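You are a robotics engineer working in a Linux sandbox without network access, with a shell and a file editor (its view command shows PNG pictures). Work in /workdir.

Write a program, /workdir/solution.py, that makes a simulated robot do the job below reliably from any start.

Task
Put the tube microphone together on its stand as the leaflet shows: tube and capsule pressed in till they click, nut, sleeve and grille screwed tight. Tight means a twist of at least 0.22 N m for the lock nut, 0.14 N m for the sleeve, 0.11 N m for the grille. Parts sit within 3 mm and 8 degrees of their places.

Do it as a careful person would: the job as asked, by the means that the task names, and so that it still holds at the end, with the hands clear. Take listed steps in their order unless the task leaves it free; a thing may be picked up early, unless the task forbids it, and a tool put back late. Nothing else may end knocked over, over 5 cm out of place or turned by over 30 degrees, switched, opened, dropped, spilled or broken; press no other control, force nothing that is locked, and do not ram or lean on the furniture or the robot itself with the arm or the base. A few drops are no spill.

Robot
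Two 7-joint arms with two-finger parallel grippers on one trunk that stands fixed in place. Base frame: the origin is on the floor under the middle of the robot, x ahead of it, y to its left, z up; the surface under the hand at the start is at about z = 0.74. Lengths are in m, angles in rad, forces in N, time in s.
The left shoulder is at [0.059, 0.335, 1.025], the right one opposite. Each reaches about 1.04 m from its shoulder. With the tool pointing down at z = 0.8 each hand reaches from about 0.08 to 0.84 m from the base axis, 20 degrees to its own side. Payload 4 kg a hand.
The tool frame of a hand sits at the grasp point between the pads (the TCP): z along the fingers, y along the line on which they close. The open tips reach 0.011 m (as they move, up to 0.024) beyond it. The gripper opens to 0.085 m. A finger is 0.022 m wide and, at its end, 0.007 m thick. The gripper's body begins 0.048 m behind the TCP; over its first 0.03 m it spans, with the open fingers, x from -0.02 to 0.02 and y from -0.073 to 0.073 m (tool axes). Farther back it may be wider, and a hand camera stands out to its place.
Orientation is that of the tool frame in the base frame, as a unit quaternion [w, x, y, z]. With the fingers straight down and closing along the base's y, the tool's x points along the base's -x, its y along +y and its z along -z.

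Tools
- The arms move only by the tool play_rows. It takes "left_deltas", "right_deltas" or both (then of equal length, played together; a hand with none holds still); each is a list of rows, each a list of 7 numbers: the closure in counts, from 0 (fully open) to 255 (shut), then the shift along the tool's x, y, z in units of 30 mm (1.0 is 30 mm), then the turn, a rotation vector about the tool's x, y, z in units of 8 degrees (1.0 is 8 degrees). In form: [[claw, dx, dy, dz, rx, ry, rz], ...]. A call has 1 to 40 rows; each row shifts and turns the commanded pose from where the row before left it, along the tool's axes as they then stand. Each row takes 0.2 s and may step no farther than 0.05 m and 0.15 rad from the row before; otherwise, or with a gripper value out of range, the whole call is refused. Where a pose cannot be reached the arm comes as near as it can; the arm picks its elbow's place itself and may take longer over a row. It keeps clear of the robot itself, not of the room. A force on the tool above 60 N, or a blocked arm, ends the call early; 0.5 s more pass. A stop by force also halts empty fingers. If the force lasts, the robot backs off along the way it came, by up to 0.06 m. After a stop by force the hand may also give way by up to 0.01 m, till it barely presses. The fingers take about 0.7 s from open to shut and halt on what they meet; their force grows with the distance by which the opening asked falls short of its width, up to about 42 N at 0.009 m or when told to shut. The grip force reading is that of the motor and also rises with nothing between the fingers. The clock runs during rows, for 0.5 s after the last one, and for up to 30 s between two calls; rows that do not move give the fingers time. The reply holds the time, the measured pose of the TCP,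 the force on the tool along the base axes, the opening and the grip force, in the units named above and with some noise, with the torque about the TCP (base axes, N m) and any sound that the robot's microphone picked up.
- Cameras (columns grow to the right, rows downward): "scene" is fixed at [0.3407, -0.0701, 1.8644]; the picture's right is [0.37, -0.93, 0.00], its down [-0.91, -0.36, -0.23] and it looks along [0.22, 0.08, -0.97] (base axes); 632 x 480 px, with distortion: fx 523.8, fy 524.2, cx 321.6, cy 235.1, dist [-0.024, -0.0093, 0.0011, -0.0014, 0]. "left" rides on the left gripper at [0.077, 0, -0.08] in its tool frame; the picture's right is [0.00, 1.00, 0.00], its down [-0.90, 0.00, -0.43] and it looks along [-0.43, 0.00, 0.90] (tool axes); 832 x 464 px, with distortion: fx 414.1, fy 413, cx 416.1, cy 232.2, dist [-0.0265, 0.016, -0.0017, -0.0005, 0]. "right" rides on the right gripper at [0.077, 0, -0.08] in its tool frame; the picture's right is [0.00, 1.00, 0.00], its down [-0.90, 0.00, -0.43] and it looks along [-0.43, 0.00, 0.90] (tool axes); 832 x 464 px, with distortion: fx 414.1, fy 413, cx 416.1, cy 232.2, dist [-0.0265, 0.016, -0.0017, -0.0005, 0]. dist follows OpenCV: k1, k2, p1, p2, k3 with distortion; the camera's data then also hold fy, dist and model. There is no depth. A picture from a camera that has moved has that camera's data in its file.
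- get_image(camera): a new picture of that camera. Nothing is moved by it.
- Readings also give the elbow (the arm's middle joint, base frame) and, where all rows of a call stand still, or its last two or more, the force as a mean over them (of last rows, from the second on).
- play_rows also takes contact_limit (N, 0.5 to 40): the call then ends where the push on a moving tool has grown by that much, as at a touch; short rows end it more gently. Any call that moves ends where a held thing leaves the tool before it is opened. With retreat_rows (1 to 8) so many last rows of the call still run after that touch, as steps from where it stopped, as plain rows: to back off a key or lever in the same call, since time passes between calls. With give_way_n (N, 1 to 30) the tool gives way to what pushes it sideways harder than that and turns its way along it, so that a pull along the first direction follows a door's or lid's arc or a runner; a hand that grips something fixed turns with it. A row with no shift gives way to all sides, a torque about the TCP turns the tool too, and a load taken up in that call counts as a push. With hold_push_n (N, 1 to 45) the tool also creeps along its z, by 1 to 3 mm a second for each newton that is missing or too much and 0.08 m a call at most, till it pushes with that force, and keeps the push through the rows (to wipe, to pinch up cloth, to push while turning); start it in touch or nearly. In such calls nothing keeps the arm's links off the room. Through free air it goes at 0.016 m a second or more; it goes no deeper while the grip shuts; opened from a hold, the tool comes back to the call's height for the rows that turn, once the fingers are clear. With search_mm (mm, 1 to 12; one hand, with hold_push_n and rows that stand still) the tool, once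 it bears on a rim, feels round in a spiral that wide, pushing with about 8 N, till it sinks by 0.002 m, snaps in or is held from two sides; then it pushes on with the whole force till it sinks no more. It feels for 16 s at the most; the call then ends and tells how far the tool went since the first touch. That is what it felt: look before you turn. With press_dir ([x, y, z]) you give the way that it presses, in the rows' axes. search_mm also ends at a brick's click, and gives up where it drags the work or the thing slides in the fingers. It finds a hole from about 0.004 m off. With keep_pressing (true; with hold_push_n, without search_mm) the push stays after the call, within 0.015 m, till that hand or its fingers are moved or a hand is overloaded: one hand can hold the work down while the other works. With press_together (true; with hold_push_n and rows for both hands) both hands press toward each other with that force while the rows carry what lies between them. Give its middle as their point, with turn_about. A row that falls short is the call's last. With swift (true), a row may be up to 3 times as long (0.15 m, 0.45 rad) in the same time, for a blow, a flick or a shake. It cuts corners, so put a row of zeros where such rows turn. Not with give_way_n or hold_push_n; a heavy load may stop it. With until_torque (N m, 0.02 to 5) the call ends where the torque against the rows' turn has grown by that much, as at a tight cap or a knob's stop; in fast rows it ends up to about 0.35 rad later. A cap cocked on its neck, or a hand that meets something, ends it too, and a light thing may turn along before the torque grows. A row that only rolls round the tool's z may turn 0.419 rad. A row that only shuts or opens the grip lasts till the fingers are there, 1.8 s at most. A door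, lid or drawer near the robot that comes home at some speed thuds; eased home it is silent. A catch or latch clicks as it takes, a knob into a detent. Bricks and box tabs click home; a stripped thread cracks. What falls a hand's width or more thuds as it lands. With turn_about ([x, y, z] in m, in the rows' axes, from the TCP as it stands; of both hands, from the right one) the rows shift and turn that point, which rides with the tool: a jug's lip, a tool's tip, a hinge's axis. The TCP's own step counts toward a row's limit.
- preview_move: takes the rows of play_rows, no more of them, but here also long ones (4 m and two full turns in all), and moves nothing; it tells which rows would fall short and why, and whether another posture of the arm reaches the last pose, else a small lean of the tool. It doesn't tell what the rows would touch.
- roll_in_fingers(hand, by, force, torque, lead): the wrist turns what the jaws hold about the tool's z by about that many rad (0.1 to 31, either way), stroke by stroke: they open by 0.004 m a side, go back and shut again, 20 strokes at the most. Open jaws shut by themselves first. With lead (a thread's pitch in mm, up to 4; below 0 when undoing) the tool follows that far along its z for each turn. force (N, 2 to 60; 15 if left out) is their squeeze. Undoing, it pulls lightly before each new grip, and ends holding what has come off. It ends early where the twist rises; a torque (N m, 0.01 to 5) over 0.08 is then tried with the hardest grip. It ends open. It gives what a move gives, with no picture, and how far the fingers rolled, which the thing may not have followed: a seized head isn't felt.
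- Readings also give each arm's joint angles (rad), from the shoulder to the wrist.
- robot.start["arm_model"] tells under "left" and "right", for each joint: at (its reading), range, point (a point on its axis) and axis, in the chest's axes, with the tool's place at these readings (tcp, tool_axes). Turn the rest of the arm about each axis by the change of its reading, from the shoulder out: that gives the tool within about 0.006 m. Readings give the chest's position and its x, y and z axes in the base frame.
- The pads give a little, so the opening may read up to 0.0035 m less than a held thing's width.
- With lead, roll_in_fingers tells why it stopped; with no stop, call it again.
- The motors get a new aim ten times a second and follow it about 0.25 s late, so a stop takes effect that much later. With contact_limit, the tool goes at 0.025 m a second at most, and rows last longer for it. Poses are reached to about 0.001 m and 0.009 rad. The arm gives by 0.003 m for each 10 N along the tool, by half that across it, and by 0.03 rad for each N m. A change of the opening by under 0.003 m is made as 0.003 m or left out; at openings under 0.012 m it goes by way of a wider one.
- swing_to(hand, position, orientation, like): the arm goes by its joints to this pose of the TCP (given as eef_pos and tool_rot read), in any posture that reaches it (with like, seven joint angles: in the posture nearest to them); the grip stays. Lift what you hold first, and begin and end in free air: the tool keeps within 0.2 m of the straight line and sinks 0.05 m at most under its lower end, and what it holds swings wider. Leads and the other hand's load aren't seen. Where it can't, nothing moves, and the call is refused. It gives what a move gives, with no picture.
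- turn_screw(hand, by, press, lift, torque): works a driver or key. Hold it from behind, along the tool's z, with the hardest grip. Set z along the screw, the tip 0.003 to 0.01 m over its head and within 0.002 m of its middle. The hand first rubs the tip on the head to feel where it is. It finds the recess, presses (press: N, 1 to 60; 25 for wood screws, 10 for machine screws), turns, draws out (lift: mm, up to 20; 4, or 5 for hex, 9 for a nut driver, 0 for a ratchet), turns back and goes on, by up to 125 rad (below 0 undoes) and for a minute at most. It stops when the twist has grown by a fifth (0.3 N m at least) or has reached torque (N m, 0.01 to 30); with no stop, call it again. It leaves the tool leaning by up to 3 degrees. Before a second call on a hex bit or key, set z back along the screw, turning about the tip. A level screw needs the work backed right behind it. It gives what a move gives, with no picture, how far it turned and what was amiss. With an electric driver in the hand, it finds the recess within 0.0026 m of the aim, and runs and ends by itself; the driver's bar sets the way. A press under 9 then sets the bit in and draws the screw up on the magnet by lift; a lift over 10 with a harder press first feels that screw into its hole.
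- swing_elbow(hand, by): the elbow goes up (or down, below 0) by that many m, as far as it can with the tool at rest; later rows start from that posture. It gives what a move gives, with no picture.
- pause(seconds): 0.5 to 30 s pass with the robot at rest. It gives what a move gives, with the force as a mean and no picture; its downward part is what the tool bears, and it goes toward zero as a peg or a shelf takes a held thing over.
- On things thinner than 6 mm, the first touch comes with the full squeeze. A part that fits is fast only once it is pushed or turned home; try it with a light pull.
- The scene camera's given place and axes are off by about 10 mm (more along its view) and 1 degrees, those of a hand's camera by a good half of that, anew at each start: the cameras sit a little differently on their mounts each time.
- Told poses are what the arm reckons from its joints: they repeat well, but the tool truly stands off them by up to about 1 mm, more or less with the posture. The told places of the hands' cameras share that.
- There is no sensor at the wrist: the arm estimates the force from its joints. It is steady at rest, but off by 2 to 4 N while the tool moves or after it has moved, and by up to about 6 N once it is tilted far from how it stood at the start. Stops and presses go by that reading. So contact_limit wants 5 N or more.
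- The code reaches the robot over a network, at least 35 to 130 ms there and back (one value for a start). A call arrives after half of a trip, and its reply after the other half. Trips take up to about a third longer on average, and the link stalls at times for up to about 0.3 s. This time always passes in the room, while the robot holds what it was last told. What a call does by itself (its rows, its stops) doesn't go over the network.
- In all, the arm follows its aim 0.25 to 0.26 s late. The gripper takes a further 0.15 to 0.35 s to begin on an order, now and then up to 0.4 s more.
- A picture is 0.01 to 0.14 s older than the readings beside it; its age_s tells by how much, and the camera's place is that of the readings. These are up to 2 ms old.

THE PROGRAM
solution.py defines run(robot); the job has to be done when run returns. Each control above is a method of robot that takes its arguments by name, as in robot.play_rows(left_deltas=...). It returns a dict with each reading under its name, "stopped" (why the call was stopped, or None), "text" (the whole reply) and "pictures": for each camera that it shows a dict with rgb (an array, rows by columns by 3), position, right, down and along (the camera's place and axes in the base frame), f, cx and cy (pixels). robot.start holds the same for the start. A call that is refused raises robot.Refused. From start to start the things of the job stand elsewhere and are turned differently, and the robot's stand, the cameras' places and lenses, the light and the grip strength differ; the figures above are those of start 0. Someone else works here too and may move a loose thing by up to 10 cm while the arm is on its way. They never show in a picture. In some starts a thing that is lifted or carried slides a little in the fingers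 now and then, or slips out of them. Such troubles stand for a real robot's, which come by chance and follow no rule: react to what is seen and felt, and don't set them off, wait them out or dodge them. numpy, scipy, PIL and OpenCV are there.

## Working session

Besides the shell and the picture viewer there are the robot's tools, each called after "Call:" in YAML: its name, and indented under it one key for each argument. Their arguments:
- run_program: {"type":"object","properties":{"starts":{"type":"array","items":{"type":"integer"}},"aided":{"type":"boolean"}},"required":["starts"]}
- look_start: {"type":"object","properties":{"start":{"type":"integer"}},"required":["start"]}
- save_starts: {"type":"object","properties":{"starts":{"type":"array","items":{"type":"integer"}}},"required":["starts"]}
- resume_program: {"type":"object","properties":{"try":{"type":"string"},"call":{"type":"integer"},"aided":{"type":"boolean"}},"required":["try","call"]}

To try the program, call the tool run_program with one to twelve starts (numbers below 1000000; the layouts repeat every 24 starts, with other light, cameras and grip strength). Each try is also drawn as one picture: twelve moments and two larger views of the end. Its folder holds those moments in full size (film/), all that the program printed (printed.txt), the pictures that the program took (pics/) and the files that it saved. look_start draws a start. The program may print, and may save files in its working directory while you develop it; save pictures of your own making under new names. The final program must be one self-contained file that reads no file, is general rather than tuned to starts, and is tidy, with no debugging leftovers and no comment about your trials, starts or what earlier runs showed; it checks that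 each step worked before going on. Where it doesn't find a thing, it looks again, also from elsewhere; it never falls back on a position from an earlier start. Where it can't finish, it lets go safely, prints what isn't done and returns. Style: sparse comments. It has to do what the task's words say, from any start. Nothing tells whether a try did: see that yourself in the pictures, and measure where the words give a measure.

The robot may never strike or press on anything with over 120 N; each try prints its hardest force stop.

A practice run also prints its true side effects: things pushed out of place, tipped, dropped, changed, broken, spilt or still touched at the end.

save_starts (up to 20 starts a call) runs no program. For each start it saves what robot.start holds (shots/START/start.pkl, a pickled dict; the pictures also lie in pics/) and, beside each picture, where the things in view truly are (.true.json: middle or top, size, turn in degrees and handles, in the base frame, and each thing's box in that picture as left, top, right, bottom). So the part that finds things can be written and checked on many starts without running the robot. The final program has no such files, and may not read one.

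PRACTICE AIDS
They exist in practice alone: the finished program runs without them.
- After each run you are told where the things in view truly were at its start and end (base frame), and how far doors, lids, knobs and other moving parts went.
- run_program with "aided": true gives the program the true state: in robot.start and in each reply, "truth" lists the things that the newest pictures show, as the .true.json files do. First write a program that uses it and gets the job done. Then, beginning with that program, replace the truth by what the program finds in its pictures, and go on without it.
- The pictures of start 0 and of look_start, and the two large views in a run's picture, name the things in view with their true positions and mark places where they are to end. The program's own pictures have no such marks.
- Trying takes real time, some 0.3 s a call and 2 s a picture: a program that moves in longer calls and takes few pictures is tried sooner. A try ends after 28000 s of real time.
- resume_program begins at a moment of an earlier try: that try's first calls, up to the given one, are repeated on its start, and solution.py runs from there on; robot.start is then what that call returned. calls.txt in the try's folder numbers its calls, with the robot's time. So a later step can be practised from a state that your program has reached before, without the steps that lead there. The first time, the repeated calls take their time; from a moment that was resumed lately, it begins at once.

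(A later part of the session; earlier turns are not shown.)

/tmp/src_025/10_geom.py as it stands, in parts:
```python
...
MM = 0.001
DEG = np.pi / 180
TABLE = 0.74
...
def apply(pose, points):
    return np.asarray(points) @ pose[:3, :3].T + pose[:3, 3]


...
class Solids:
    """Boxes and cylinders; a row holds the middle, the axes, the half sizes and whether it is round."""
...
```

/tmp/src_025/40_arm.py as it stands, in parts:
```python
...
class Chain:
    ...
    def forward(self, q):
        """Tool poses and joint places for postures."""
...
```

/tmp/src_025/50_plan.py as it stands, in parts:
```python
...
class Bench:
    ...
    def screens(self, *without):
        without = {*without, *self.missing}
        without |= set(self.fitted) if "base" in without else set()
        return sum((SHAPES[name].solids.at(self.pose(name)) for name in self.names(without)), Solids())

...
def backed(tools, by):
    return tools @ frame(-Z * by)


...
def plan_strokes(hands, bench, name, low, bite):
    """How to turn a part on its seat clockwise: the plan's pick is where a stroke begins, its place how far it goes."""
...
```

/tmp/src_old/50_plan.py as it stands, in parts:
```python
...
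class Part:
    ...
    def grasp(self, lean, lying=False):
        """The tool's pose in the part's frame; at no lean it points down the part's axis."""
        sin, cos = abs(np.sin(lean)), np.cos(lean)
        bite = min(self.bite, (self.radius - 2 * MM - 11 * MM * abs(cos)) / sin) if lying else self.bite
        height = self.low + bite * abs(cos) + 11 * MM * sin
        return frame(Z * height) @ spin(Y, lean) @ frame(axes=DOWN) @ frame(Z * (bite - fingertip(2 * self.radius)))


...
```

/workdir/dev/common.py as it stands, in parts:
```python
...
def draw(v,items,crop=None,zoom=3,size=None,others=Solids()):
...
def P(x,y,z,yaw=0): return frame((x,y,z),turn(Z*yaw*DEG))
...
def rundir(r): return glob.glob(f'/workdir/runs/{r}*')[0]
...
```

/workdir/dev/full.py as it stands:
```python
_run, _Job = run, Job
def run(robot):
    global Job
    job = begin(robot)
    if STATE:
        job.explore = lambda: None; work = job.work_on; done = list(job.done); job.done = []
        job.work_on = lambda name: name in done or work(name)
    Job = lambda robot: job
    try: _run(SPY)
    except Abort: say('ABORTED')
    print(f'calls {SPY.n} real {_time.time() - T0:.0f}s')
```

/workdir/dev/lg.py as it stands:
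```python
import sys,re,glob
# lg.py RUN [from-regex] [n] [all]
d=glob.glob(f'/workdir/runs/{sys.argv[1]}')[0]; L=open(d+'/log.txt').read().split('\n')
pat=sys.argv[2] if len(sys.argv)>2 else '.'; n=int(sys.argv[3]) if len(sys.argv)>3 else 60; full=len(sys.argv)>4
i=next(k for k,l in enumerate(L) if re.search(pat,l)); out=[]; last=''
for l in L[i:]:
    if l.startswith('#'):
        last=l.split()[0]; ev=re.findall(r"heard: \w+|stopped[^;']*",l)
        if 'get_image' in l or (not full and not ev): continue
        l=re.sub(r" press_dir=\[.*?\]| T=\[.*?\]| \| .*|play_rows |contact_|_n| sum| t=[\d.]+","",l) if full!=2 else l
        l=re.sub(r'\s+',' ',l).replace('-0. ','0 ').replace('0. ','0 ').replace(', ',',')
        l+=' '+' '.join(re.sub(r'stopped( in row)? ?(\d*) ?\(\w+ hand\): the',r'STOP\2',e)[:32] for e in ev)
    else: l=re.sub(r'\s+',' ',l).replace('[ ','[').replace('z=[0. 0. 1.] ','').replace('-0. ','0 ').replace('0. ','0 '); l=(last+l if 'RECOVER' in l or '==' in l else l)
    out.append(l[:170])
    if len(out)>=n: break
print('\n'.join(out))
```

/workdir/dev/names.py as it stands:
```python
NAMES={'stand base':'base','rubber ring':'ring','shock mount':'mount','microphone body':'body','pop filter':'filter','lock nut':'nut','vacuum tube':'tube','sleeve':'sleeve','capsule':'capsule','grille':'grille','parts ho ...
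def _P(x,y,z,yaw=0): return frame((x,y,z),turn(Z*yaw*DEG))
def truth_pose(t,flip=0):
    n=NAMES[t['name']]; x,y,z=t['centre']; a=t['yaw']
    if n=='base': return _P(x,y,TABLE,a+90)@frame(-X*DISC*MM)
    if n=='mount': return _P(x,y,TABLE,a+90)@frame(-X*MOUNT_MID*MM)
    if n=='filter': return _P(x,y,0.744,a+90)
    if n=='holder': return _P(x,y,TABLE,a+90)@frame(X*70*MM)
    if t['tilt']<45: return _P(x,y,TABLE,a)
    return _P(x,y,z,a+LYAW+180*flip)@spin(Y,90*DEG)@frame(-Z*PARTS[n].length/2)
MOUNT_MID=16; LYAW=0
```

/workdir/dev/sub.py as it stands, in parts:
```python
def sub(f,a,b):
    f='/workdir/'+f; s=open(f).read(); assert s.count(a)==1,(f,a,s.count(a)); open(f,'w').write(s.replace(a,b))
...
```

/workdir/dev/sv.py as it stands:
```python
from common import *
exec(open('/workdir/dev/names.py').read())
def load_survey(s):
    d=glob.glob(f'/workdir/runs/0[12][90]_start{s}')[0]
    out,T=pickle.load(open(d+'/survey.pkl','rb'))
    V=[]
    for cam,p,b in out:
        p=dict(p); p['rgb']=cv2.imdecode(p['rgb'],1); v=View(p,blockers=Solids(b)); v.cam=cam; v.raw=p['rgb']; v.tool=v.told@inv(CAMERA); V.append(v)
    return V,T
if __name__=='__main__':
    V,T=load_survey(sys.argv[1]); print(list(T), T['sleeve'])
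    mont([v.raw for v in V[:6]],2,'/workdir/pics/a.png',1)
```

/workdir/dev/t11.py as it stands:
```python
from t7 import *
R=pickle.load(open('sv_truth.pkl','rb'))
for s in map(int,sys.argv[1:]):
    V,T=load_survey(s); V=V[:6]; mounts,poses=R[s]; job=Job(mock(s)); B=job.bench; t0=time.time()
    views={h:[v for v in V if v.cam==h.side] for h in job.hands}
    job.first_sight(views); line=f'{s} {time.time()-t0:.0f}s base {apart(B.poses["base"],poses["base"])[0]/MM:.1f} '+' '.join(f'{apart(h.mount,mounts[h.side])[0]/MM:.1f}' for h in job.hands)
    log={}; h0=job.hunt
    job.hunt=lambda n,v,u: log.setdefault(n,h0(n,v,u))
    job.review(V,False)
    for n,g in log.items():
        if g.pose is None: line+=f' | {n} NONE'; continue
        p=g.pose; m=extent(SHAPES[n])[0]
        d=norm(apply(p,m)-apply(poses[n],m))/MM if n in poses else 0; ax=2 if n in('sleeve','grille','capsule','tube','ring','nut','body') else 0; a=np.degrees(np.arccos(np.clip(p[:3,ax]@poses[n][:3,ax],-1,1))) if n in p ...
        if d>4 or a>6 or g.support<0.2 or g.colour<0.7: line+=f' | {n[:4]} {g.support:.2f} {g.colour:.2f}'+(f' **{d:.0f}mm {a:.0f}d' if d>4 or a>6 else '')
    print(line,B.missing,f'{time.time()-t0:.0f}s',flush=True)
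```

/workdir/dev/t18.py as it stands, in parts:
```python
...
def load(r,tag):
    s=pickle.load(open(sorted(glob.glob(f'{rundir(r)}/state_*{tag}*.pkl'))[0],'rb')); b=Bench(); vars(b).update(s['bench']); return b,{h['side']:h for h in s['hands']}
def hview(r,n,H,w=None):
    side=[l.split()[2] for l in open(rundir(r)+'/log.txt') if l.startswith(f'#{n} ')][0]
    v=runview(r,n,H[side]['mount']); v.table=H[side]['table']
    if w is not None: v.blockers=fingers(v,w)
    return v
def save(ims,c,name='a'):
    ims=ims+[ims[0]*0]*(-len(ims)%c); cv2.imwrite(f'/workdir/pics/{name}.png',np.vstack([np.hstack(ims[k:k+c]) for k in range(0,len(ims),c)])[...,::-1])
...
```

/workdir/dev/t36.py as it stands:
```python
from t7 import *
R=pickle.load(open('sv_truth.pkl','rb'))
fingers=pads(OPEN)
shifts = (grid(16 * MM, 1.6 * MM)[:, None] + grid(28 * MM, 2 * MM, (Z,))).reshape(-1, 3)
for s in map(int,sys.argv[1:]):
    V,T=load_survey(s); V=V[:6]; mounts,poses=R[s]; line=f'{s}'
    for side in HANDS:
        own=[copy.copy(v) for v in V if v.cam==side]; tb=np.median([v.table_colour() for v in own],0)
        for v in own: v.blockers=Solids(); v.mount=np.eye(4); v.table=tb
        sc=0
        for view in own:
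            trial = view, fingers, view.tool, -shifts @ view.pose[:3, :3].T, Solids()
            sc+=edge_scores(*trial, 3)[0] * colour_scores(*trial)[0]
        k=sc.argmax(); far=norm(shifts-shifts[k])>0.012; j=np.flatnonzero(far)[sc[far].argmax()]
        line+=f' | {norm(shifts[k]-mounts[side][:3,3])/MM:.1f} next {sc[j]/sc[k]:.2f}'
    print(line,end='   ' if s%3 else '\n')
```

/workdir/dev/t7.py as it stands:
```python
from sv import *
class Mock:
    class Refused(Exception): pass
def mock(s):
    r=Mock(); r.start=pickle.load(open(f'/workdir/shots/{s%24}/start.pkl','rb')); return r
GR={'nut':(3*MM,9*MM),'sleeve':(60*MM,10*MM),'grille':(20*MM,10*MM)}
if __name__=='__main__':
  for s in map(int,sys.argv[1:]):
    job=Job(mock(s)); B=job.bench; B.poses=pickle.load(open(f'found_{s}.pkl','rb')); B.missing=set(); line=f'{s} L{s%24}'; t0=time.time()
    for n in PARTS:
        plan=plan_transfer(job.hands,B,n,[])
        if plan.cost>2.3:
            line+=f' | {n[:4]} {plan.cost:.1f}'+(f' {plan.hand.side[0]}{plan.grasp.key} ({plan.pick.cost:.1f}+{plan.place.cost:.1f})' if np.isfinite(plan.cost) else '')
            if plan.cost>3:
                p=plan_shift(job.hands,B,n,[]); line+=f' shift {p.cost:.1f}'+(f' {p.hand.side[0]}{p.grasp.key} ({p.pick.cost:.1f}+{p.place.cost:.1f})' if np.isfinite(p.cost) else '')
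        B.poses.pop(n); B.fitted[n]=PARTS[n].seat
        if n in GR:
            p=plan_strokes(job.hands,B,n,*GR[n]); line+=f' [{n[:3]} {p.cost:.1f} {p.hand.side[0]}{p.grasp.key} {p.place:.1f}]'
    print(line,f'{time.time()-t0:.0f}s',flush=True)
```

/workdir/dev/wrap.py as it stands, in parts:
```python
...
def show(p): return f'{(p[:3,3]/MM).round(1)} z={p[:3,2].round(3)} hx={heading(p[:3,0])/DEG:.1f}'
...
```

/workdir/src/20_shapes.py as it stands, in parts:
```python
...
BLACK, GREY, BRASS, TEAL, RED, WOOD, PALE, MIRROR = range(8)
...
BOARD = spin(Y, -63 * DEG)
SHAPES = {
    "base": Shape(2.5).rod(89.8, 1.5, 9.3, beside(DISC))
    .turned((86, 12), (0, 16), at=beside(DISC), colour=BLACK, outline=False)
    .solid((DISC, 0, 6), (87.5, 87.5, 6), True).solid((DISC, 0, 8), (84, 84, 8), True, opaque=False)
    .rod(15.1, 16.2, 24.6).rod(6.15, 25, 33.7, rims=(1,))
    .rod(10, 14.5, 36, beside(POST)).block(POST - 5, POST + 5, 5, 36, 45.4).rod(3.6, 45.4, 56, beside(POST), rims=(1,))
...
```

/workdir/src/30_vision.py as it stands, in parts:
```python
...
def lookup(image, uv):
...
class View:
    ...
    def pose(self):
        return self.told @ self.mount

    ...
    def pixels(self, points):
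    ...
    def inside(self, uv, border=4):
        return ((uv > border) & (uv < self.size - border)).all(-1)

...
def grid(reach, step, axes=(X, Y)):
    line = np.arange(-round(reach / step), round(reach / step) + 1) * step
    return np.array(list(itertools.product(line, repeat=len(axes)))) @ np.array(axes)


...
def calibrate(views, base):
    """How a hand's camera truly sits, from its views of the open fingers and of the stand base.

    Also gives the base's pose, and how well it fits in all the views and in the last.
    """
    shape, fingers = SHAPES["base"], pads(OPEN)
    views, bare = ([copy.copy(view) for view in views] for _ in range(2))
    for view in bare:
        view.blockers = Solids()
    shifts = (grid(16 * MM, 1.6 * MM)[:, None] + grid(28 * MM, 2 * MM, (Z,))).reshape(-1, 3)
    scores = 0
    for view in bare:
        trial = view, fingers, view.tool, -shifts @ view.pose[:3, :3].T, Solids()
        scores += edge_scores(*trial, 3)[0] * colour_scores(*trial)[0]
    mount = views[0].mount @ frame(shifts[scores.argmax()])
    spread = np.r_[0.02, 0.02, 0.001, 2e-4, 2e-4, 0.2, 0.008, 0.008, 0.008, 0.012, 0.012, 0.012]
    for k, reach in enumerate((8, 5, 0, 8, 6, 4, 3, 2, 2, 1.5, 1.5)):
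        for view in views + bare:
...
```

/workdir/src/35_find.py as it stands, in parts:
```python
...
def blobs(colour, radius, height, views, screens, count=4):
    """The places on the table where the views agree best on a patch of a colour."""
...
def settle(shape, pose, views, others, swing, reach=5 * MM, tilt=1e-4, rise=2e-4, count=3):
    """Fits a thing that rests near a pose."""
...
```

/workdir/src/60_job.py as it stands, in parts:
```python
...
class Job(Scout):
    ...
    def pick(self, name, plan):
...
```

View /workdir/pics/a.png

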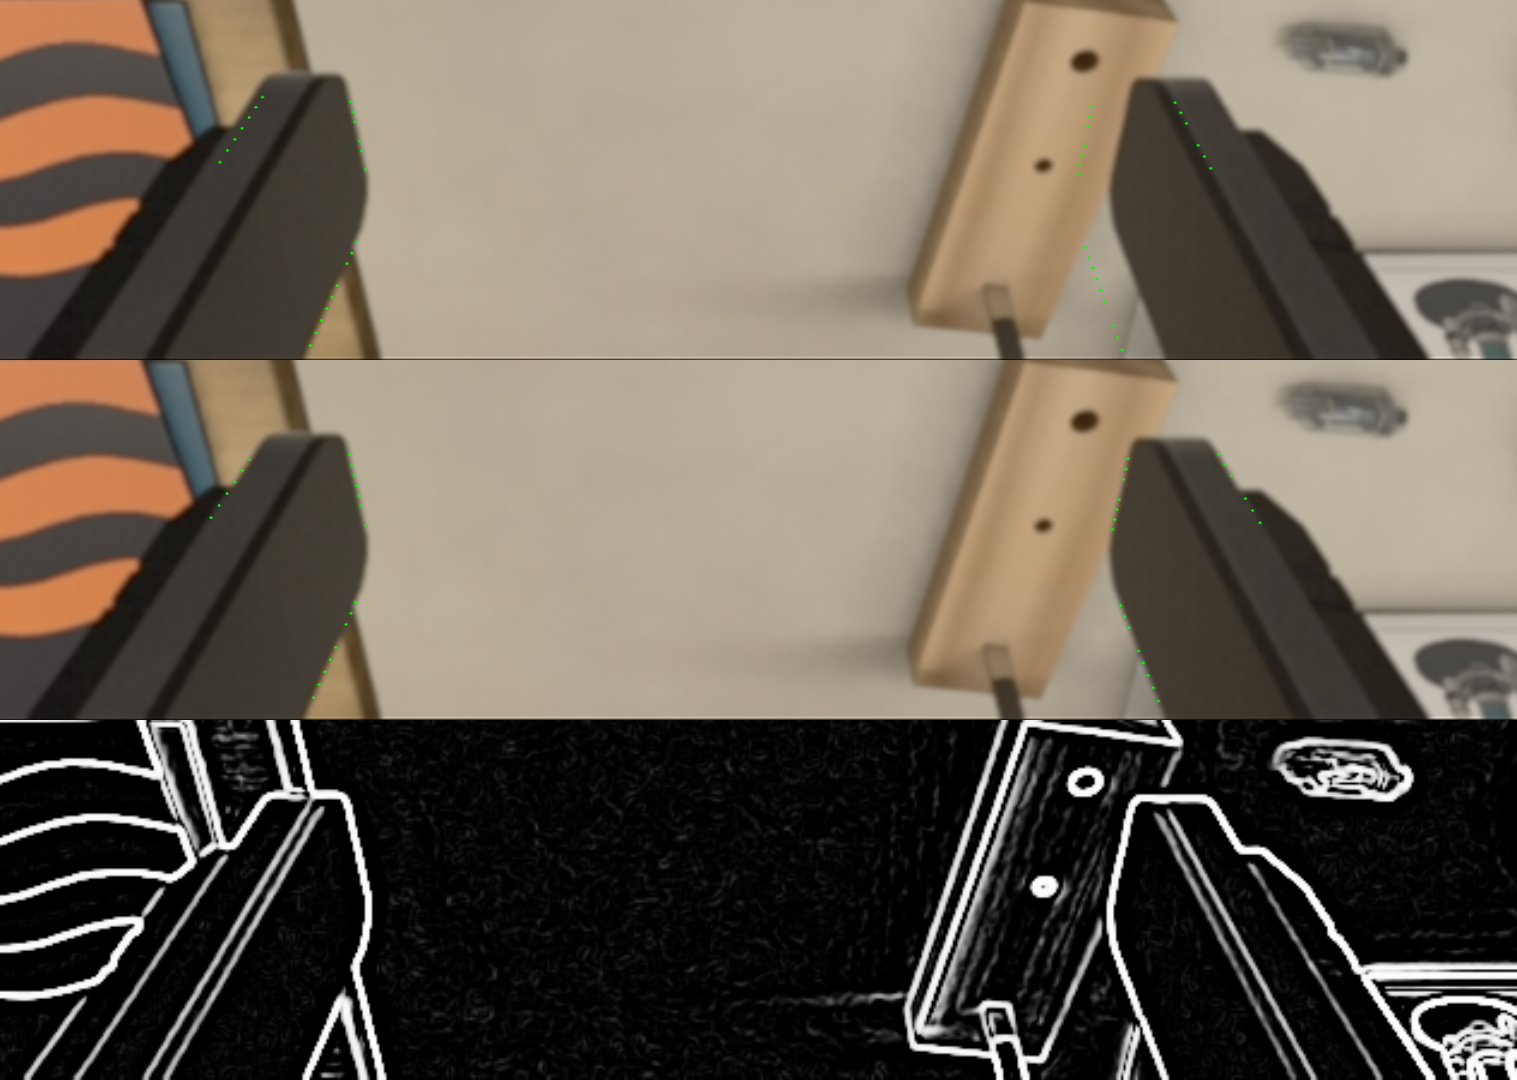

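```bash
cd /workdir/dev && sed -i 's/grid(16 \* MM, 1.6 \* MM)/grid(16 * MM, MM)/; s/>0.012/>0.005/' t36.py && time python3 t36.py $(seq 100 123)
```

```text
100 | 2.4 next 0.67 | 1.3 next 0.61   101 | 0.8 next 0.72 | 0.7 next 0.63   102 | 0.7 next 0.55 | 0.5 next 0.51
103 | 2.1 next 0.71 | 0.6 next 0.69   104 | 1.4 next 0.67 | 0.7 next 0.58   105 | 1.4 next 0.55 | 1.4 next 0.58
106 | 1.3 next 0.67 | 1.3 next 0.59   107 | 1.3 next 0.79 | 0.7 next 0.57   108 | 1.2 next 0.71 | 0.4 next 0.66
109 | 1.7 next 0.58 | 1.6 next 0.68   110 | 1.5 next 0.70 | 0.9 next 0.71   111 | 1.8 next 0.62 | 0.6 next 0.74
112 | 1.1 next 0.75 | 2.0 next 0.62   113 | 1.6 next 0.60 | 1.3 next 0.69   114 | 0.8 next 0.69 | 1.2 next 0.67
115 | 0.9 next 0.74 | 0.5 next 0.64   116 | 1.0 next 0.64 | 0.9 next 0.55   117 | 0.4 next 0.64 | 1.0 next 0.66
118 | 1.0 next 0.78 | 1.6 next 0.75   119 | 1.1 next 0.58 | 0.2 next 0.52   120 | 0.4 next 0.64 | 1.1 next 0.66
121 | 0.9 next 0.59 | 0.8 next 0.63   122 | 1.0 next 0.66 | 0.8 next 0.66   123 | 1.2 next 0.59 | 1.3 next 0.62
real	0m37.425s
user	0m35.182s
sys	0m3.839s
```

```bash
cd /workdir/dev && python3 - <<'EOF'
from sub import *
sub('src/30_vision.py','grid(16 * MM, 1.6 * MM)[:, None]','grid(16 * MM, MM)[:, None]')
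EOF
python3 t11.py 111 | cut -c1-200; cd .. && python3 dev/build.py dev/full.py
```

```text
111 5s base 0.5 0.0 0.1 | caps 0.14 0.84 **442mm 179d set() 26s
```

Call:
run_program:
  starts: [254,256,260,245]

```text
start 254: the program ran to its end; ended at 722 s after 254 calls; force stops 0; side effects: none; picture: runs/027_start254/film.png
truly, at the start (base frame, m): stand base middle [0.586, 0.088, 0.768], turned 6.0 degrees; rubber ring middle [0.609, 0.369, 0.745], turned -19.0 degrees; shock mount middle [0.729, 0.33, 0.751], turned -167.0 degrees; microphone body middle [0.379, 0.165, 0.763], turned 123.0 degrees; pop filter middle [0.75, -0.18, 0.851], turned -90.0 degrees; lock nut middle [0.728, 0.449, 0.749], turned 35.0 degrees; vacuum tube middle [0.684, -0.09, 0.75], turned 161.0 degrees; sleeve middle [0.754, -0.319, 0.763], turned -77.0 degrees; capsule middle [0.686, -0.129, 0.752], turned -23.0 degrees; grille middle [0.76, -0.028, 0.763], turned -100.0 degrees; parts holder middle [0.68, -0.18, 0.752], turned -90.0 degrees
truly, at the end (base frame, m): stand base middle [0.586, 0.088, 0.768], turned 6.0 degrees; shock mount middle [0.586, 0.09, 0.787], turned 6.0 degrees; microphone body middle [0.588, 0.073, 0.803], turned 56.0 degrees; pop filter middle [0.75, -0.18, 0.851], turned -90.0 degrees; lock nut middle [0.581, 0.139, 0.797], turned -8.0 degrees; sleeve middle [0.588, 0.073, 0.865], turned -110.0 degrees; capsule middle [0.686, -0.129, 0.752], turned -23.0 degrees; grille middle [0.76, -0.028, 0.763], turned -100.0 degrees; parts holder middle [0.68, -0.18, 0.752], turned -90.0 degrees; microphone leaflet middle [0.927, 0.096, 0.873], turned -90.0 degrees
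sleeve: the left arm was stopped: stopped (left hand): the held thing left the tool; the commanded pose is now the measured one; trying again
sleeve: the left arm was stopped: stopped (left hand): the held thing left the tool; the commanded pose is now the measured one; trying again
sleeve: the left arm was stopped: stopped (left hand): the held thing left the tool; the commanded pose is now the measured one; trying again
sleeve: the left arm was stopped: stopped (left hand): the held thing left the tool; the commanded pose is now the measured one; trying again
ABORTED
calls 254 real 675s

start 256: the program ran to its end; ended at 1129 s after 398 calls; force stops 0; side effects: none; picture: runs/027_start256/film.png
truly, at the start (base frame, m): stand base middle [0.485, 0.032, 0.768], turned -155.0 degrees; rubber ring middle [0.825, 0.426, 0.745], turned -106.0 degrees; shock mount middle [0.393, 0.314, 0.751], turned -177.0 degrees; microphone body middle [0.653, 0.381, 0.763], turned -85.0 degrees; pop filter middle [0.727, -0.156, 0.851], turned -85.0 degrees; lock nut middle [0.542, 0.266, 0.749], turned 39.0 degrees; vacuum tube middle [0.608, -0.221, 0.75], turned -124.0 degrees; sleeve middle [0.732, -0.304, 0.763], turned -101.0 degrees; capsule middle [0.461, -0.204, 0.752], turned -84.0 degrees; grille middle [0.672, 0.159, 0.763], turned -50.0 degrees; parts holder middle [0.658, -0.162, 0.752], turned -85.0 degrees
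truly, at the end (base frame, m): stand base middle [0.485, 0.032, 0.768], turned -156.0 degrees; shock mount middle [0.487, 0.029, 0.787], turned -156.0 degrees; microphone body middle [0.481, 0.044, 0.803], turned -177.0 degrees; pop filter middle [0.455, 0.099, 0.865], turned -156.0 degrees; lock nut middle [0.507, -0.016, 0.797], turned 57.0 degrees; sleeve middle [0.481, 0.044, 0.861], turned -149.0 degrees; grille middle [0.481, 0.044, 0.925], turned 51.0 degrees
ring: the fingers did not shut on it; trying again
sleeve: it could not be lifted: stopped in row 7 (right hand): the held thing left the tool; the commanded pose is now the measured one; trying again
The microphone is assembled.
calls 397 real 1065s

start 260: the program ran to its end; ended at 347 s after 123 calls; force stops 1, the hardest at 60 N; side effects: tube mic leaflet is still touched; picture: runs/027_start260/film.png
truly, at the start (base frame, m): stand base middle [0.521, 0.209, 0.768], turned -88.0 degrees; rubber ring middle [0.592, 0.389, 0.745], turned -58.0 degrees; shock mount middle [0.752, 0.281, 0.751], turned -26.0 degrees; microphone body middle [0.723, 0.399, 0.763], turned -10.0 degrees; pop filter middle [0.822, -0.123, 0.851], turned -105.0 degrees; lock nut middle [0.427, 0.366, 0.749], turned -20.0 degrees; vacuum tube middle [0.6, 0.044, 0.75], turned 69.0 degrees; sleeve middle [0.688, 0.144, 0.763], turned -80.0 degrees; capsule middle [0.68, -0.03, 0.752], turned 67.0 degrees; grille middle [0.532, 0.048, 0.763], turned 105.0 degrees
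truly, at the end (base frame, m): stand base middle [0.521, 0.209, 0.768], turned -88.0 degrees; shock mount middle [0.523, 0.208, 0.787], turned -88.0 degrees; microphone body middle [0.723, 0.399, 0.763], turned -10.0 degrees; pop filter middle [0.822, -0.123, 0.851], turned -105.0 degrees; lock nut middle [0.427, 0.366, 0.749], turned -20.0 degrees; vacuum tube middle [0.6, 0.044, 0.75], turned 69.0 degrees; sleeve middle [0.688, 0.144, 0.763], turned -80.0 degrees; capsule middle [0.68, -0.03, 0.752], turned 67.0 degrees; grille middle [0.532, 0.048, 0.763], turned 105.0 degrees; microphone leaflet middle [0.974, 0.168, 0.885], turned -90.0 degrees; parts holder middle [0.754, -0.105, 0.752], turned -105.0 degrees
nut: it is not where it was; trying again
nut: it is not where it was; trying again
nut: it is not where it was; trying again
nut: the left arm was stopped: stopped (left hand): the force on the tool passed its limit at 60 N (the readings are from after the stop); the commanded pose is now the measured one; trying again
ABORTED
calls 123 real 321s

start 245: the program ran to its end; ended at 1116 s after 402 calls; force stops 0; side effects: none; picture: runs/027_start245/film.png
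truly, at the start (base frame, m): stand base middle [0.71, 0.147, 0.768], turned 95.0 degrees; rubber ring middle [0.73, 0.342, 0.745], turned 74.0 degrees; shock mount middle [0.486, 0.39, 0.751], turned -53.0 degrees; microphone body middle [0.535, 0.221, 0.763], turned 131.0 degrees; pop filter middle [0.861, -0.139, 0.851], turned -91.0 degrees; lock nut middle [0.696, 0.508, 0.749], turned -61.0 degrees; vacuum tube middle [0.507, 0.157, 0.75], turned 5.0 degrees; sleeve middle [0.7, -0.001, 0.763], turned -13.0 degrees; capsule middle [0.524, -0.115, 0.752], turned 159.0 degrees; grille middle [0.549, 0.041, 0.763], turned -54.0 degrees
truly, at the end (base frame, m): stand base middle [0.711, 0.147, 0.768], turned 95.0 degrees; shock mount middle [0.709, 0.147, 0.787], turned 94.0 degrees; microphone body middle [0.725, 0.149, 0.803], turned 104.0 degrees; pop filter middle [0.784, 0.152, 0.865], turned -84.0 degrees; lock nut middle [0.659, 0.143, 0.797], turned -102.0 degrees; sleeve middle [0.725, 0.149, 0.861], turned -157.0 degrees; grille middle [0.725, 0.149, 0.925], turned 80.0 degrees
The microphone is assembled.
calls 402 real 1102s
```

```bash
cd /workdir; python3 dev/lg.py 027_start260 "== nut" 60 | cut -c1-170; grep -E "hunt (leaflet|nut)" runs/027_start260/log.txt | head -3; echo; python3 dev/lg.py 027_start254 "== sleeve" 70 | cut -c1-150
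```

```text
 == nut real 220s
 plan nut 1.0 left (20, 0) direct open 52 1s
 hunt nut [930.4 265.7 740 ] z=[0 0 1.] hx=-0.0 sup 0.11 col 0.95
 spot nut [930.4 265.7 740 ] z=[0 0 1.] hx=-0.0 moved [80.3 -44.6 0 ] 0.0 sup 0.09 col 0.95 [0.09, 0.09]
 spot leaflet [981.6 137.9 740 ] z=[0 0 1.] hx=-5.9 moved [-2.7 5.6 0 ] 7.1 sup 0.00 col 0.25 NO [0.0]
 plan nut 1.6 left (35, 0) direct open 52 1s
 hunt nut False sup 0.00 col 0.00 NO
 spot nut [923. 257.8 740 ] z=[0 0 1.] hx=-0.0 moved [-7.4 -7.9 0 ] 0.0 sup 0.08 col 0.66 NO [0.08]
#82 RECOVER it is not where it was
#84 == nut real 232s
 hunt nut [875.7 398.5 754. ] z=[0.359 -0.933 0 ] hx=-69.5 sup 0.08 col 0.94
 hunt nut [869.2 293.9 754. ] z=[-0.157 0.988 0 ] hx=-80.6 sup 0.18 col 0.93
 plan nut 3.2 left (90, 0) SHIFT open 52 3s
 hunt nut [926.9 259.9 740 ] z=[0 0 1.] hx=-0.0 sup 0.04 col 0.95 NO
 spot nut [861.4 319.2 754. ] z=[0.301 -0.953 0 ] hx=-72.0 moved [-4.9 7.5 0 ] 8.5 sup 0.11 col 0.90 [0.11]
 plan nut 2.7 left (90, 0) SHIFT open 52 2s
 spot nut [858.9 322.4 754. ] z=[0.395 -0.919 0 ] hx=-66.3 moved [-2.6 3.2 0 ] 5.7 sup 0.09 col 0.77 NO [0.09]
#97 RECOVER it is not where it was
#99 == nut real 268s
 hunt nut [886.3 181.6 754. ] z=[-0.358 -0.934 0 ] hx=69.4 sup 0.13 col 0.94
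 hunt nut [882.1 185. 754. ] z=[-0.359 0.933 0 ] hx=-69.5 sup 0.09 col 0.94
 plan nut 4.5 left ('ends', -1) SHIFT open 42 1s
 hunt nut [918.6 250.8 740 ] z=[0 0 1.] hx=0.0 sup 0.07 col 0.95 NO
 spot nut [866.7 209.6 754. ] z=[0.197 -0.98 0 ] hx=-79.4 moved [-8.9 7.8 0 ] 9.7 sup 0.17 col 0.88 [0.17]
 spot tube [842. 240.3 750.5] z=[0.329 -0.944 0 ] hx=-70.4 moved [3.7 1.2 0 ] 0.4 sup 0.11 col 0.63 NO [0.11]
 plan nut 4.1 left ('ends', -1) SHIFT open 42 1s
 spot nut [868.1 208.6 754. ] z=[0.032 -0.999 0 ] hx=-89.0 moved [1.4 -1. 0 ] 9.5 sup 0.11 col 0.60 NO [0.11]
#113 RECOVER it is not where it was
#115 == nut real 303s
 hunt nut [911.6 169.9 754. ] z=[0.04 0.999 0 ] hx=86.5 sup 0.23 col 0.94
#123 swing_to left pos=[0.9474,0.1652,0.8819] F=[-12.3,0.9,5.1] w=0.0653 g=17.2 STOP force on the tool passed it stopped (left hand)
#123 RECOVER the left arm was stopped: stopped (left hand): the force on the tool passed its limit at 60 N (the readings are from after the stop); the commanded pose is n
 ABORTED

  hunt leaflet [984.2 132.4 740. ] z=[ 0. -0.  1.] hx=1.2 sup 0.35 col 0.90
  hunt nut [850.1 310.3 740. ] z=[-0. -0.  1.] hx=-0.0 sup 0.16 col 0.98
  hunt nut [930.4 265.7 740. ] z=[-0.  0.  1.] hx=-0.0 sup 0.11 col 0.95

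 == sleeve real 531s
 plan sleeve 1.9 right (90, 0) direct open 70 0s
 hunt sleeve [744.9 -275.6 763.1] z=[0.216 -0.976 0 ] hx=-77.3 sup 0.31 col 0.95
 spot sleeve [744.9 -275.6 763.2] z=[0.216 -0.976 0 ] hx=-79.6 moved [1.4 0.5 0.1] 0.7 sup 0.30 col 0.95 [0.3, 0.25]
 plan sleeve 1.1 right (90, 0) direct open 70 0s
 spot sleeve [744.8 -275.8 763.2] z=[0.216 -0.976 0 ] hx=-79.2 moved [0 -0.3 0.1] 0.0 sup 0.28 col 0.95 [0.28]
 held sleeve slid [0.5 0.2 -0.5] turned [0 -0.1 0 ] sup [0.37 0.37]
 held sleeve slid [-0.1 0.1 0.2] turned [0 0 -0.] sup [0.5 0.35]
 base moved [0 0 0.] 0.0 sup [0.01 0 0.01] [-0.4 0.2 40 ] 
 held sleeve slid [0.1 -0.1 -0.1] turned [0 0 0.1] sup [0.48 0.48]
 base moved [0 0 0.] 0.0 sup [0.48 0.01 0 ] [-0.4 0.2 40 ] 
 held sleeve slid [0 0 -0.] turned [0 0 0.] sup [0.55 0.26]
 base moved [0 0 0.] 0.0 sup [0.26 0.01 0 ] [-0.4 0.2 40 ] 
#197 38 rows claw 153 [-2.2 0.01 0 0 0 0 ] limit=6 pos=[0.5861,0.0682,0.8708] F=[4.2,0.4,0.6] w=0.0445 g=35.9 STOP36 force on the tool changed stopped
 lowered sleeve 6.0
 held sleeve slid [0 0 -0.1] turned [0 0.1 0 ] sup [0.33 0.23]
#199 8 rows claw 153 [-0.4 0.01 0 0 0.04 -0.02] limit=9 pos=[0.5862,0.0684,0.8707] F=[3.5,0.9,0.1] w=0.0445 g=36.1 STOP6 force on the tool changed  st
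 lowered sleeve 5.8
 held sleeve slid [0 0 0.3] turned [0 0 0.] sup [0.48 0.29]
 base moved [0 0 0.] 0.0 sup [0.05 0 0.07] [-0.4 0.2 40 ] 
 held sleeve slid [0.1 -0.1 -0.2] turned [0 0 0.1] sup [0.48 0.5 ]
 base moved [0 0 0.] 0.0 sup [0.5 0.05 0 ] [-0.4 0.2 40 ] 
 held sleeve slid [0 0 0.] turned [0 0 -0.] sup [0.27 0.52]
 base moved [0 0 0.] 0.0 sup [0.52 0.05 0 ] [-0.4 0.2 40 ] 
#208 38 rows claw 153 [-2.2 0 0 0 0 0 ] limit=6 pos=[0.5869,0.0684,0.8704] F=[0.8,0.4,1.0] w=0.0445 g=36.2 STOP35 force on the tool changed stopped in
 lowered sleeve 5.6
 seated sleeve [0.4 0.3 5.6] z=[-0.003 -0.006 1. ] hx=0.1 sup 0.53 col 0.87 1 False
#217 swing_to left pos=[0.5867,0.0736,0.9428] F=[0.5,1.3,-1.1] w=0.0354 g=0.0 STOP held thing left the tool stopped (left hand)
#217 RECOVER the left arm was stopped: stopped (left hand): the held thing left the tool; the commanded pose is now the measured one
#220 == sleeve real 617s
 base moved [-0.5 -0.4 0.3] 0.0 sup [0.22 0.27 0.1 ] [-0.6 0.2 40 ] 
 seated sleeve [-0.1 -0.2 4.4] z=[0.004 -0.006 1. ] hx=-0.1 sup 0.24 col 0.85 2 False
 seated sleeve [-0.4 -0.1 4.4] z=[0.006 -0.008 1. ] hx=-0.2 sup 0.25 col 0.84 2 True
#230 swing_to left pos=[0.5863,0.0737,0.9453] F=[0.3,0.3,0.2] w=0.0347 g=0.1 STOP held thing left the tool stopped (left hand)
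#230 RECOVER the left arm was stopped: stopped (left hand): the held thing left the tool; the commanded pose is now the measured one
#232 == sleeve real 637s
 base moved [-0.1 -0.2 0.2] 0.0 sup [0.25 0.3 0.13] [-0.9 0.2 40 ] 
 seated sleeve [0 -0.2 4.2] z=[0.002 -0.005 1. ] hx=0.0 sup 0.22 col 0.85 2 False
 seated sleeve [1. -1.1 4.1] z=[-0.003 -0.003 1. ] hx=-0.4 sup 0.22 col 0.85 2 True
#242 swing_to left pos=[0.5857,0.073,0.9411] F=[-0.4,1.0,-0.6] w=0.0354 g=0.0 STOP held thing left the tool stopped (left hand)
#242 RECOVER the left arm was stopped: stopped (left hand): the held thing left the tool; the commanded pose is now the measured one
#244 == sleeve real 657s
 base moved [0.3 0.1 0.2] 0.0 sup [0.24 0.29 0.13] [-1.1 0.1 40 ] 
 seated sleeve [0.1 -0.5 4.2] z=[0.003 -0.005 1. ] hx=0.1 sup 0.30 col 0.86 2 False
 seated sleeve [0.1 -0.6 4.2] z=[0.003 -0.004 1. ] hx=-0.1 sup 0.30 col 0.86 2 True
#254 swing_to left pos=[0.5878,0.0741,0.9417] F=[-1.0,0.2,1.3] w=0.0347 g=0.1 STOP held thing left the tool stopped (left hand)
#254 RECOVER the left arm was stopped: stopped (left hand): the held thing left the tool; the commanded pose is now the measured one
 ABORTED
```

```bash
cd /workdir && grep -E "^  (hunt|calibrate)" runs/027_start260/log.txt | head -20 | cut -c1-150; python3 dev/lg.py 027_start254 "seated sleeve" 8 all | cut -c1-200; grep -n -B12 "== sleeve" runs/027_start254/log.txt | head -13 | cut -c1-220; cd dev; cat > t38.py <<'EOF'
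from t18 import *
r=sys.argv[1]; b,H=load(r,'ring')
N=[int(l.split()[0][1:]) for l in open(rundir(r)+'/log.txt') if l.startswith('#') and 'get_image' in l][:6]
save([draw(hview(r,n,H),[(SHAPES[k],p) for k,p in b.poses.items()],crop=np.array([0,0,832,464]),zoom=0.9) for n in N],2)
EOF
python3 t38.py 027_start260
```

```text
  calibrate [-3.7  0.5  1.8] [ 0.13 -0.06  0.01] [507.7 208.2 740. ] z=[ 0. -0.  1.] hx=2.5 [0.6  0.72]
  calibrate [-1.1 -3.1 13.1] [0.22 0.47 0.51] [506.7 208.6 740.9] z=[ 0. -0.  1.] hx=2.4 [0.52 0.14]
  hunt holder [ 821.7 -122.2  739.9] z=[ 0. -0.  1.] hx=-14.6 sup 0.59 col 0.96
  hunt filter [ 821.9 -122.2  743.9] z=[-0.001  0.     1.   ] hx=-14.6 sup 0.63 col 0.84
  hunt leaflet [984.2 132.4 740. ] z=[ 0. -0.  1.] hx=1.2 sup 0.35 col 0.90
  hunt sleeve [680.5 187.5 763.1] z=[ 0.172 -0.985 -0.   ] hx=-81.8 sup 0.46 col 0.87
  hunt ring [592.1 389.  740.2] z=[ 0. -0.  1.] hx=0.0 sup 0.63 col 0.90
  hunt mount [744.7 266.8 740.2] z=[0. 0. 1.] hx=64.3 sup 0.45 col 0.90
  hunt body [722.9 399.5 740. ] z=[0. 0. 1.] hx=-0.0 sup 0.43 col 0.89
  hunt grille [882.1  56.8 763. ] z=[ 0.606  0.795 -0.   ] hx=43.3 sup 0.13 col 0.98
  hunt capsule [692.2 -34.7 751.9] z=[-0.917  0.398 -0.   ] hx=155.4 sup 0.34 col 0.83
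  hunt tube [838.3 239.1 750.5] z=[ 0.336 -0.942 -0.   ] hx=-71.5 sup 0.21 col 0.99
  hunt nut [850.1 310.3 740. ] z=[-0. -0.  1.] hx=-0.0 sup 0.16 col 0.98
  calibrate [-1.  -3.1 13.1] [0.21 0.43 0.54] [507.4 208.3 741.7] z=[0. 0. 1.] hx=2.3 [0.62 0.47]
  calibrate [-3.5  0.4  1.9] [ 0.07 -0.1   0.08] [508.3 208.4 740. ] z=[0. 0. 1.] hx=2.4 [0.64 0.5 ]
  hunt ring [592.7 389.2 740.1] z=[-0.  0.  1.] hx=-0.0 sup 0.66 col 0.95
  hunt mount [745.7 266.7 740.2] z=[-0.  0.  1.] hx=64.2 sup 0.47 col 0.93
  hunt nut [930.4 265.7 740. ] z=[-0.  0.  1.] hx=-0.0 sup 0.11 col 0.95
  hunt nut False sup 0.00 col 0.00 NO
  hunt nut [875.7 398.5 754. ] z=[ 0.359 -0.933 -0.   ] hx=-69.5 sup 0.08 col 0.94
 seated sleeve [0.4 0.3 5.6] z=[-0.003 -0.006 1. ] hx=0.1 sup 0.53 col 0.87 1 False
#212 swing_to right pos=[0.4916,-0.1326,0.934] F=[0.7,1.9,-0.8] w=0.0605 g=0.1 
#213 swing_to right pos=[0.4222,-0.6177,1.0211] F=[2.2,0.5,-1.8] w=0.0605 g=0.0 
#214 swing_to right pos=[0.2694,-0.5206,1.0996] F=[1.4,0.2,-1.5] w=0.0605 g=0.1 
#215 swing_to left pos=[0.5676,0.1013,0.9911] F=[0.9,0.4,-0.8] w=0.0347 g=0.1 
#216 swing_to left pos=[0.5884,0.0786,0.93] F=[-2.4,4.9,22.2] w=0.0337 g=8.3 
#217 swing_to left pos=[0.5867,0.0736,0.9428] F=[0.5,1.3,-1.1] w=0.0354 g=0.0 STOP held thing left the tool stopped (left hand)
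#217 RECOVER the left arm was stopped: stopped (left hand): the held thing left the tool; the commanded pose is now the measured one
273-#169 get_image left
274-  held tube slid [-0.  -0.1  0. ] turned [ 0.  0. -0.] sup [0.4  0.31]
275-  base moved [-0.  -0.2 -0. ] 0.0 sup [0.34 0.39 0.33] [-0.4  0.2 40. ] 
276-#170 play_rows 1 rows claw 228 sum [-0.26  0.    0.16  0.   -0.    0.  ] contact_limit=10 t=524.9 pos=[0.5899, 0.0928, 0.8786] F=[0.1, -0.3, 2.5] T=[0.51, -0.19, 0.17] w=0.0207 g=38.9
277-#171 play_rows 11 rows claw 228 sum [-0.46  0.    0.27  0.    0.    0.  ] contact_limit=6 t=527.3 pos=[0.5902, 0.0926, 0.8711] F=[-0.6, 0.0, 3.6] T=[0.49, -0.27, 0.08] w=0.0207 g=38.8 | ["stopped in row 9 (left hand)
278-  lowered tube 2.8
279-#172 play_rows 21 rows claw 228 sum [-0.6   0.    0.34  0.    0.    0.  ] contact_limit=25 t=531.7 pos=[0.591, 0.0922, 0.87] F=[-2.0, -1.2, 2.5] T=[0.3, -0.28, 0.3] w=0.0207 g=39.1 | ['heard: snap', "stopped in row 1
280-#173 play_rows 1 rows claw 150 sum [0. 0. 0. 0. 0. 0.] t=532.9 pos=[0.5904, 0.093, 0.869] F=[-1.3, -0.7, 1.5] T=[0.39, -0.23, 0.25] w=0.0347 g=0.0
281-#174 play_rows 3 rows claw 150 sum [-0.02  0.03 -1.67  0.03 -0.13 -0.06] contact_limit=10 t=535.4 pos=[0.5957, 0.136, 0.8941] F=[-1.5, -1.6, 1.5] T=[0.5, -0.39, 0.29] w=0.0347 g=0.2
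282-#175 get_image left
283-  seated tube [-0.   0.   0.1] z=[-0.003 -0.001  1.   ] hx=-0.0 sup 0.56 col 0.71 1 False
284-#176 pause seconds=0.5 t=536.7
285:  == sleeve real 531s
```

View /workdir/pics/a.png

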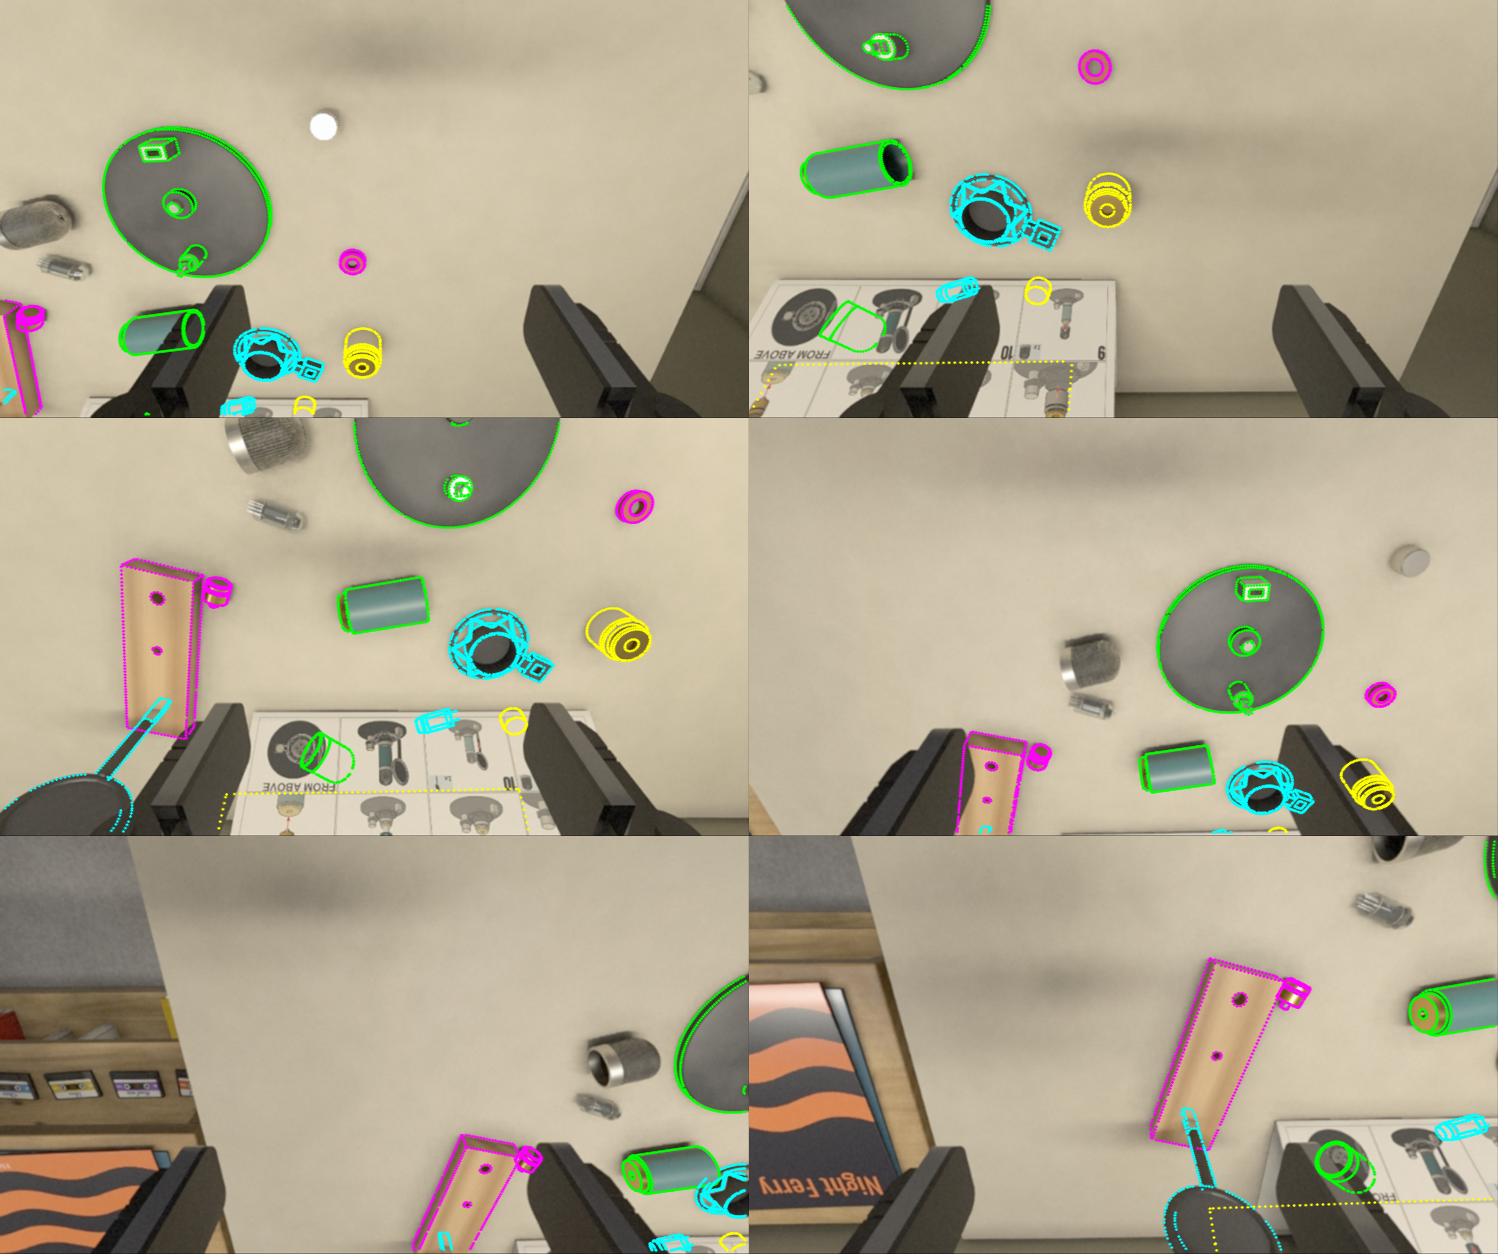

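```bash
cd /workdir && sed -n '213,219p' runs/027_start254/calls.txt | cut -c1-400; grep -E "^#21[5-7]" runs/027_start254/log.txt | cut -c1-400; python3 - <<'EOF'
import glob,json
for s in range(24):
    for f in glob.glob(f'/workdir/shots/{s}/pics/*.true.json'):
        T=json.load(open(f)); T=T if isinstance(T,list) else T.get('things')
        L=[t for t in T if 'leaflet' in t['name']]
        if L: print(s,{k:v for k,v in L[0].items() if k not in('box','name')}); break
EOF
```

```text
213 613.4 s swing_to
214 616.5 s swing_to
215 630.2 s swing_to
216 632.2 s swing_to
217 633.5 s swing_to
218 634.3 s play_rows
219 636.8 s play_rows
#215 swing_to left t=630.2 pos=[0.5676, 0.1013, 0.9911] F=[0.9, 0.4, -0.8] T=[-0.13, 0.04, 0.01] w=0.0347 g=0.1
#216 swing_to left t=632.2 pos=[0.5884, 0.0786, 0.93] F=[-2.4, 4.9, 22.2] T=[-0.19, -0.46, 0.0] w=0.0337 g=8.3
#217 swing_to left t=633.5 pos=[0.5867, 0.0736, 0.9428] F=[0.5, 1.3, -1.1] T=[-0.3, -0.04, -0.1] w=0.0354 g=0.0 | ['stopped (left hand): the held thing left the tool; the commanded pose is now the measured one'] ['stopped (left hand)']
```

```bash
cd /workdir/dev && cat > t39.py <<'EOF'
from t7 import *
from t18 import load
b,H=load('027_start254','220_sleeve'); job=Job(mock(14)); job.bench=b; job.unexplored=Solids()
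print({k:(v[:3,3]/MM).round(1) for k,v in b.fitted.items()})
plan=plan_strokes(job.hands,b,'sleeve',0.06,0.01); print(plan.hand.side,plan.grasp.key,show(plan.pick.tool),plan.place)
goal=backed(plan.pick.tool,0.05); print(show(goal)); print(show(plan.hand.chain.forward(plan.pick.posture)[0]))
EOF
python3 t39.py; python3 - <<'EOF'
import sys; sys.path.insert(0,'/workdir/dev')
from sv import *
for s in (100,101,116): 
    V,T=load_survey(s); print(s,[t for t in (T.values() if isinstance(T,dict) else T) if 'leaf' in str(t)][:1])
EOF
```

```text
{'ring': array([ 0.,  0., 26.]), 'mount': array([-0.5, -0.3, 36. ]), 'nut': array([65.,  0., 50.]), 'body': array([-0.4,  0.2, 40. ]), 'tube': array([-0.4,  0.2, 79.5]), 'sleeve': array([-0.4,  0.2, 83.6])}
left 0 [587.8   74.29 898.69] z=[-0. -0. -1.] hx=115.9 4.886921905584122
[587.81  74.29 948.69] z=[-0. -0. -1.] hx=115.9
[587.73  74.08 898.71] z=[-0. -0. -1.] hx=115.9
100 [{'name': 'microphone leaflet', 'centre': [0.902, 0.166, 0.873], 'size': [0.42, 0.193, 0.265], 'yaw': -88.0, 'tilt': 0, 'foot_top_z': [0.74, 1.005]}]
101 [{'name': 'microphone leaflet', 'centre': [0.934, 0.145, 0.873], 'size': [0.42, 0.193, 0.265], 'yaw': -90.0, 'tilt': 0, 'foot_top_z': [0.74, 1.005]}]
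116 [{'name': 'microphone leaflet', 'centre': [0.934, 0.195, 0.873], 'size': [0.42, 0.193, 0.265], 'yaw': -90.0, 'tilt': 0, 'foot_top_z': [0.74, 1.005]}]
```

```bash
cd /workdir/dev && cat > t40.py <<'EOF'
from t18 import *
r='027_start260'; b,H=load(r,'ring')
N=[int(l.split()[0][1:]) for l in open(rundir(r)+'/log.txt') if l.startswith('#') and 'get_image' in l][:6]
V=[hview(r,n,H,0.085) for n in N]; S=SHAPES['leaflet']
s=settle(S,P(0.84,0.195,TABLE),V,b.screens('leaflet','grille','tube','nut'),3*DEG,0.02); print(show(s.pose),s.support,s.colour)
print(blobs(PALE,0.06,0.03,V,b.screens('leaflet','grille','tube','nut')))
u,w=np.meshgrid(np.arange(-230,230,0.6),np.arange(317,-20,-0.6)); pts=apply(s.pose@BOARD,np.stack([w,-u,0*u],-1)*MM)
ims=[]
for v in V[1:3]: ims.append(np.clip(lookup(v.rgb,v.pixels(pts)),0,255).astype(np.uint8))
import sv
Vs,T=sv.load_survey(100); R=pickle.load(open('sv_truth.pkl','rb')); mounts,poses=R[100]
pts=apply(poses['leaflet']@BOARD,np.stack([w,-u,0*u],-1)*MM)
for v in Vs: v.mount=mounts[v.cam] if v.cam in mounts else np.eye(4)
Vs.sort(key=lambda v:-v.inside(v.pixels(pts[::10,::10])).sum())
for v in Vs[:2]: ims.append(np.clip(lookup(v.rgb,v.pixels(pts)),0,255).astype(np.uint8))
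save(ims,2)
EOF
python3 t40.py
```

```text
[841.54 195.6  739.99] z=[-0. -0.  1.] hx=-0.0 0.5302887021073728 0.8576877636687068
[array([0.99, 0.25, 0.77]), array([0.894, 0.286, 0.77 ]), array([0.99 , 0.142, 0.77 ]), array([0.99 , 0.358, 0.77 ])]
```

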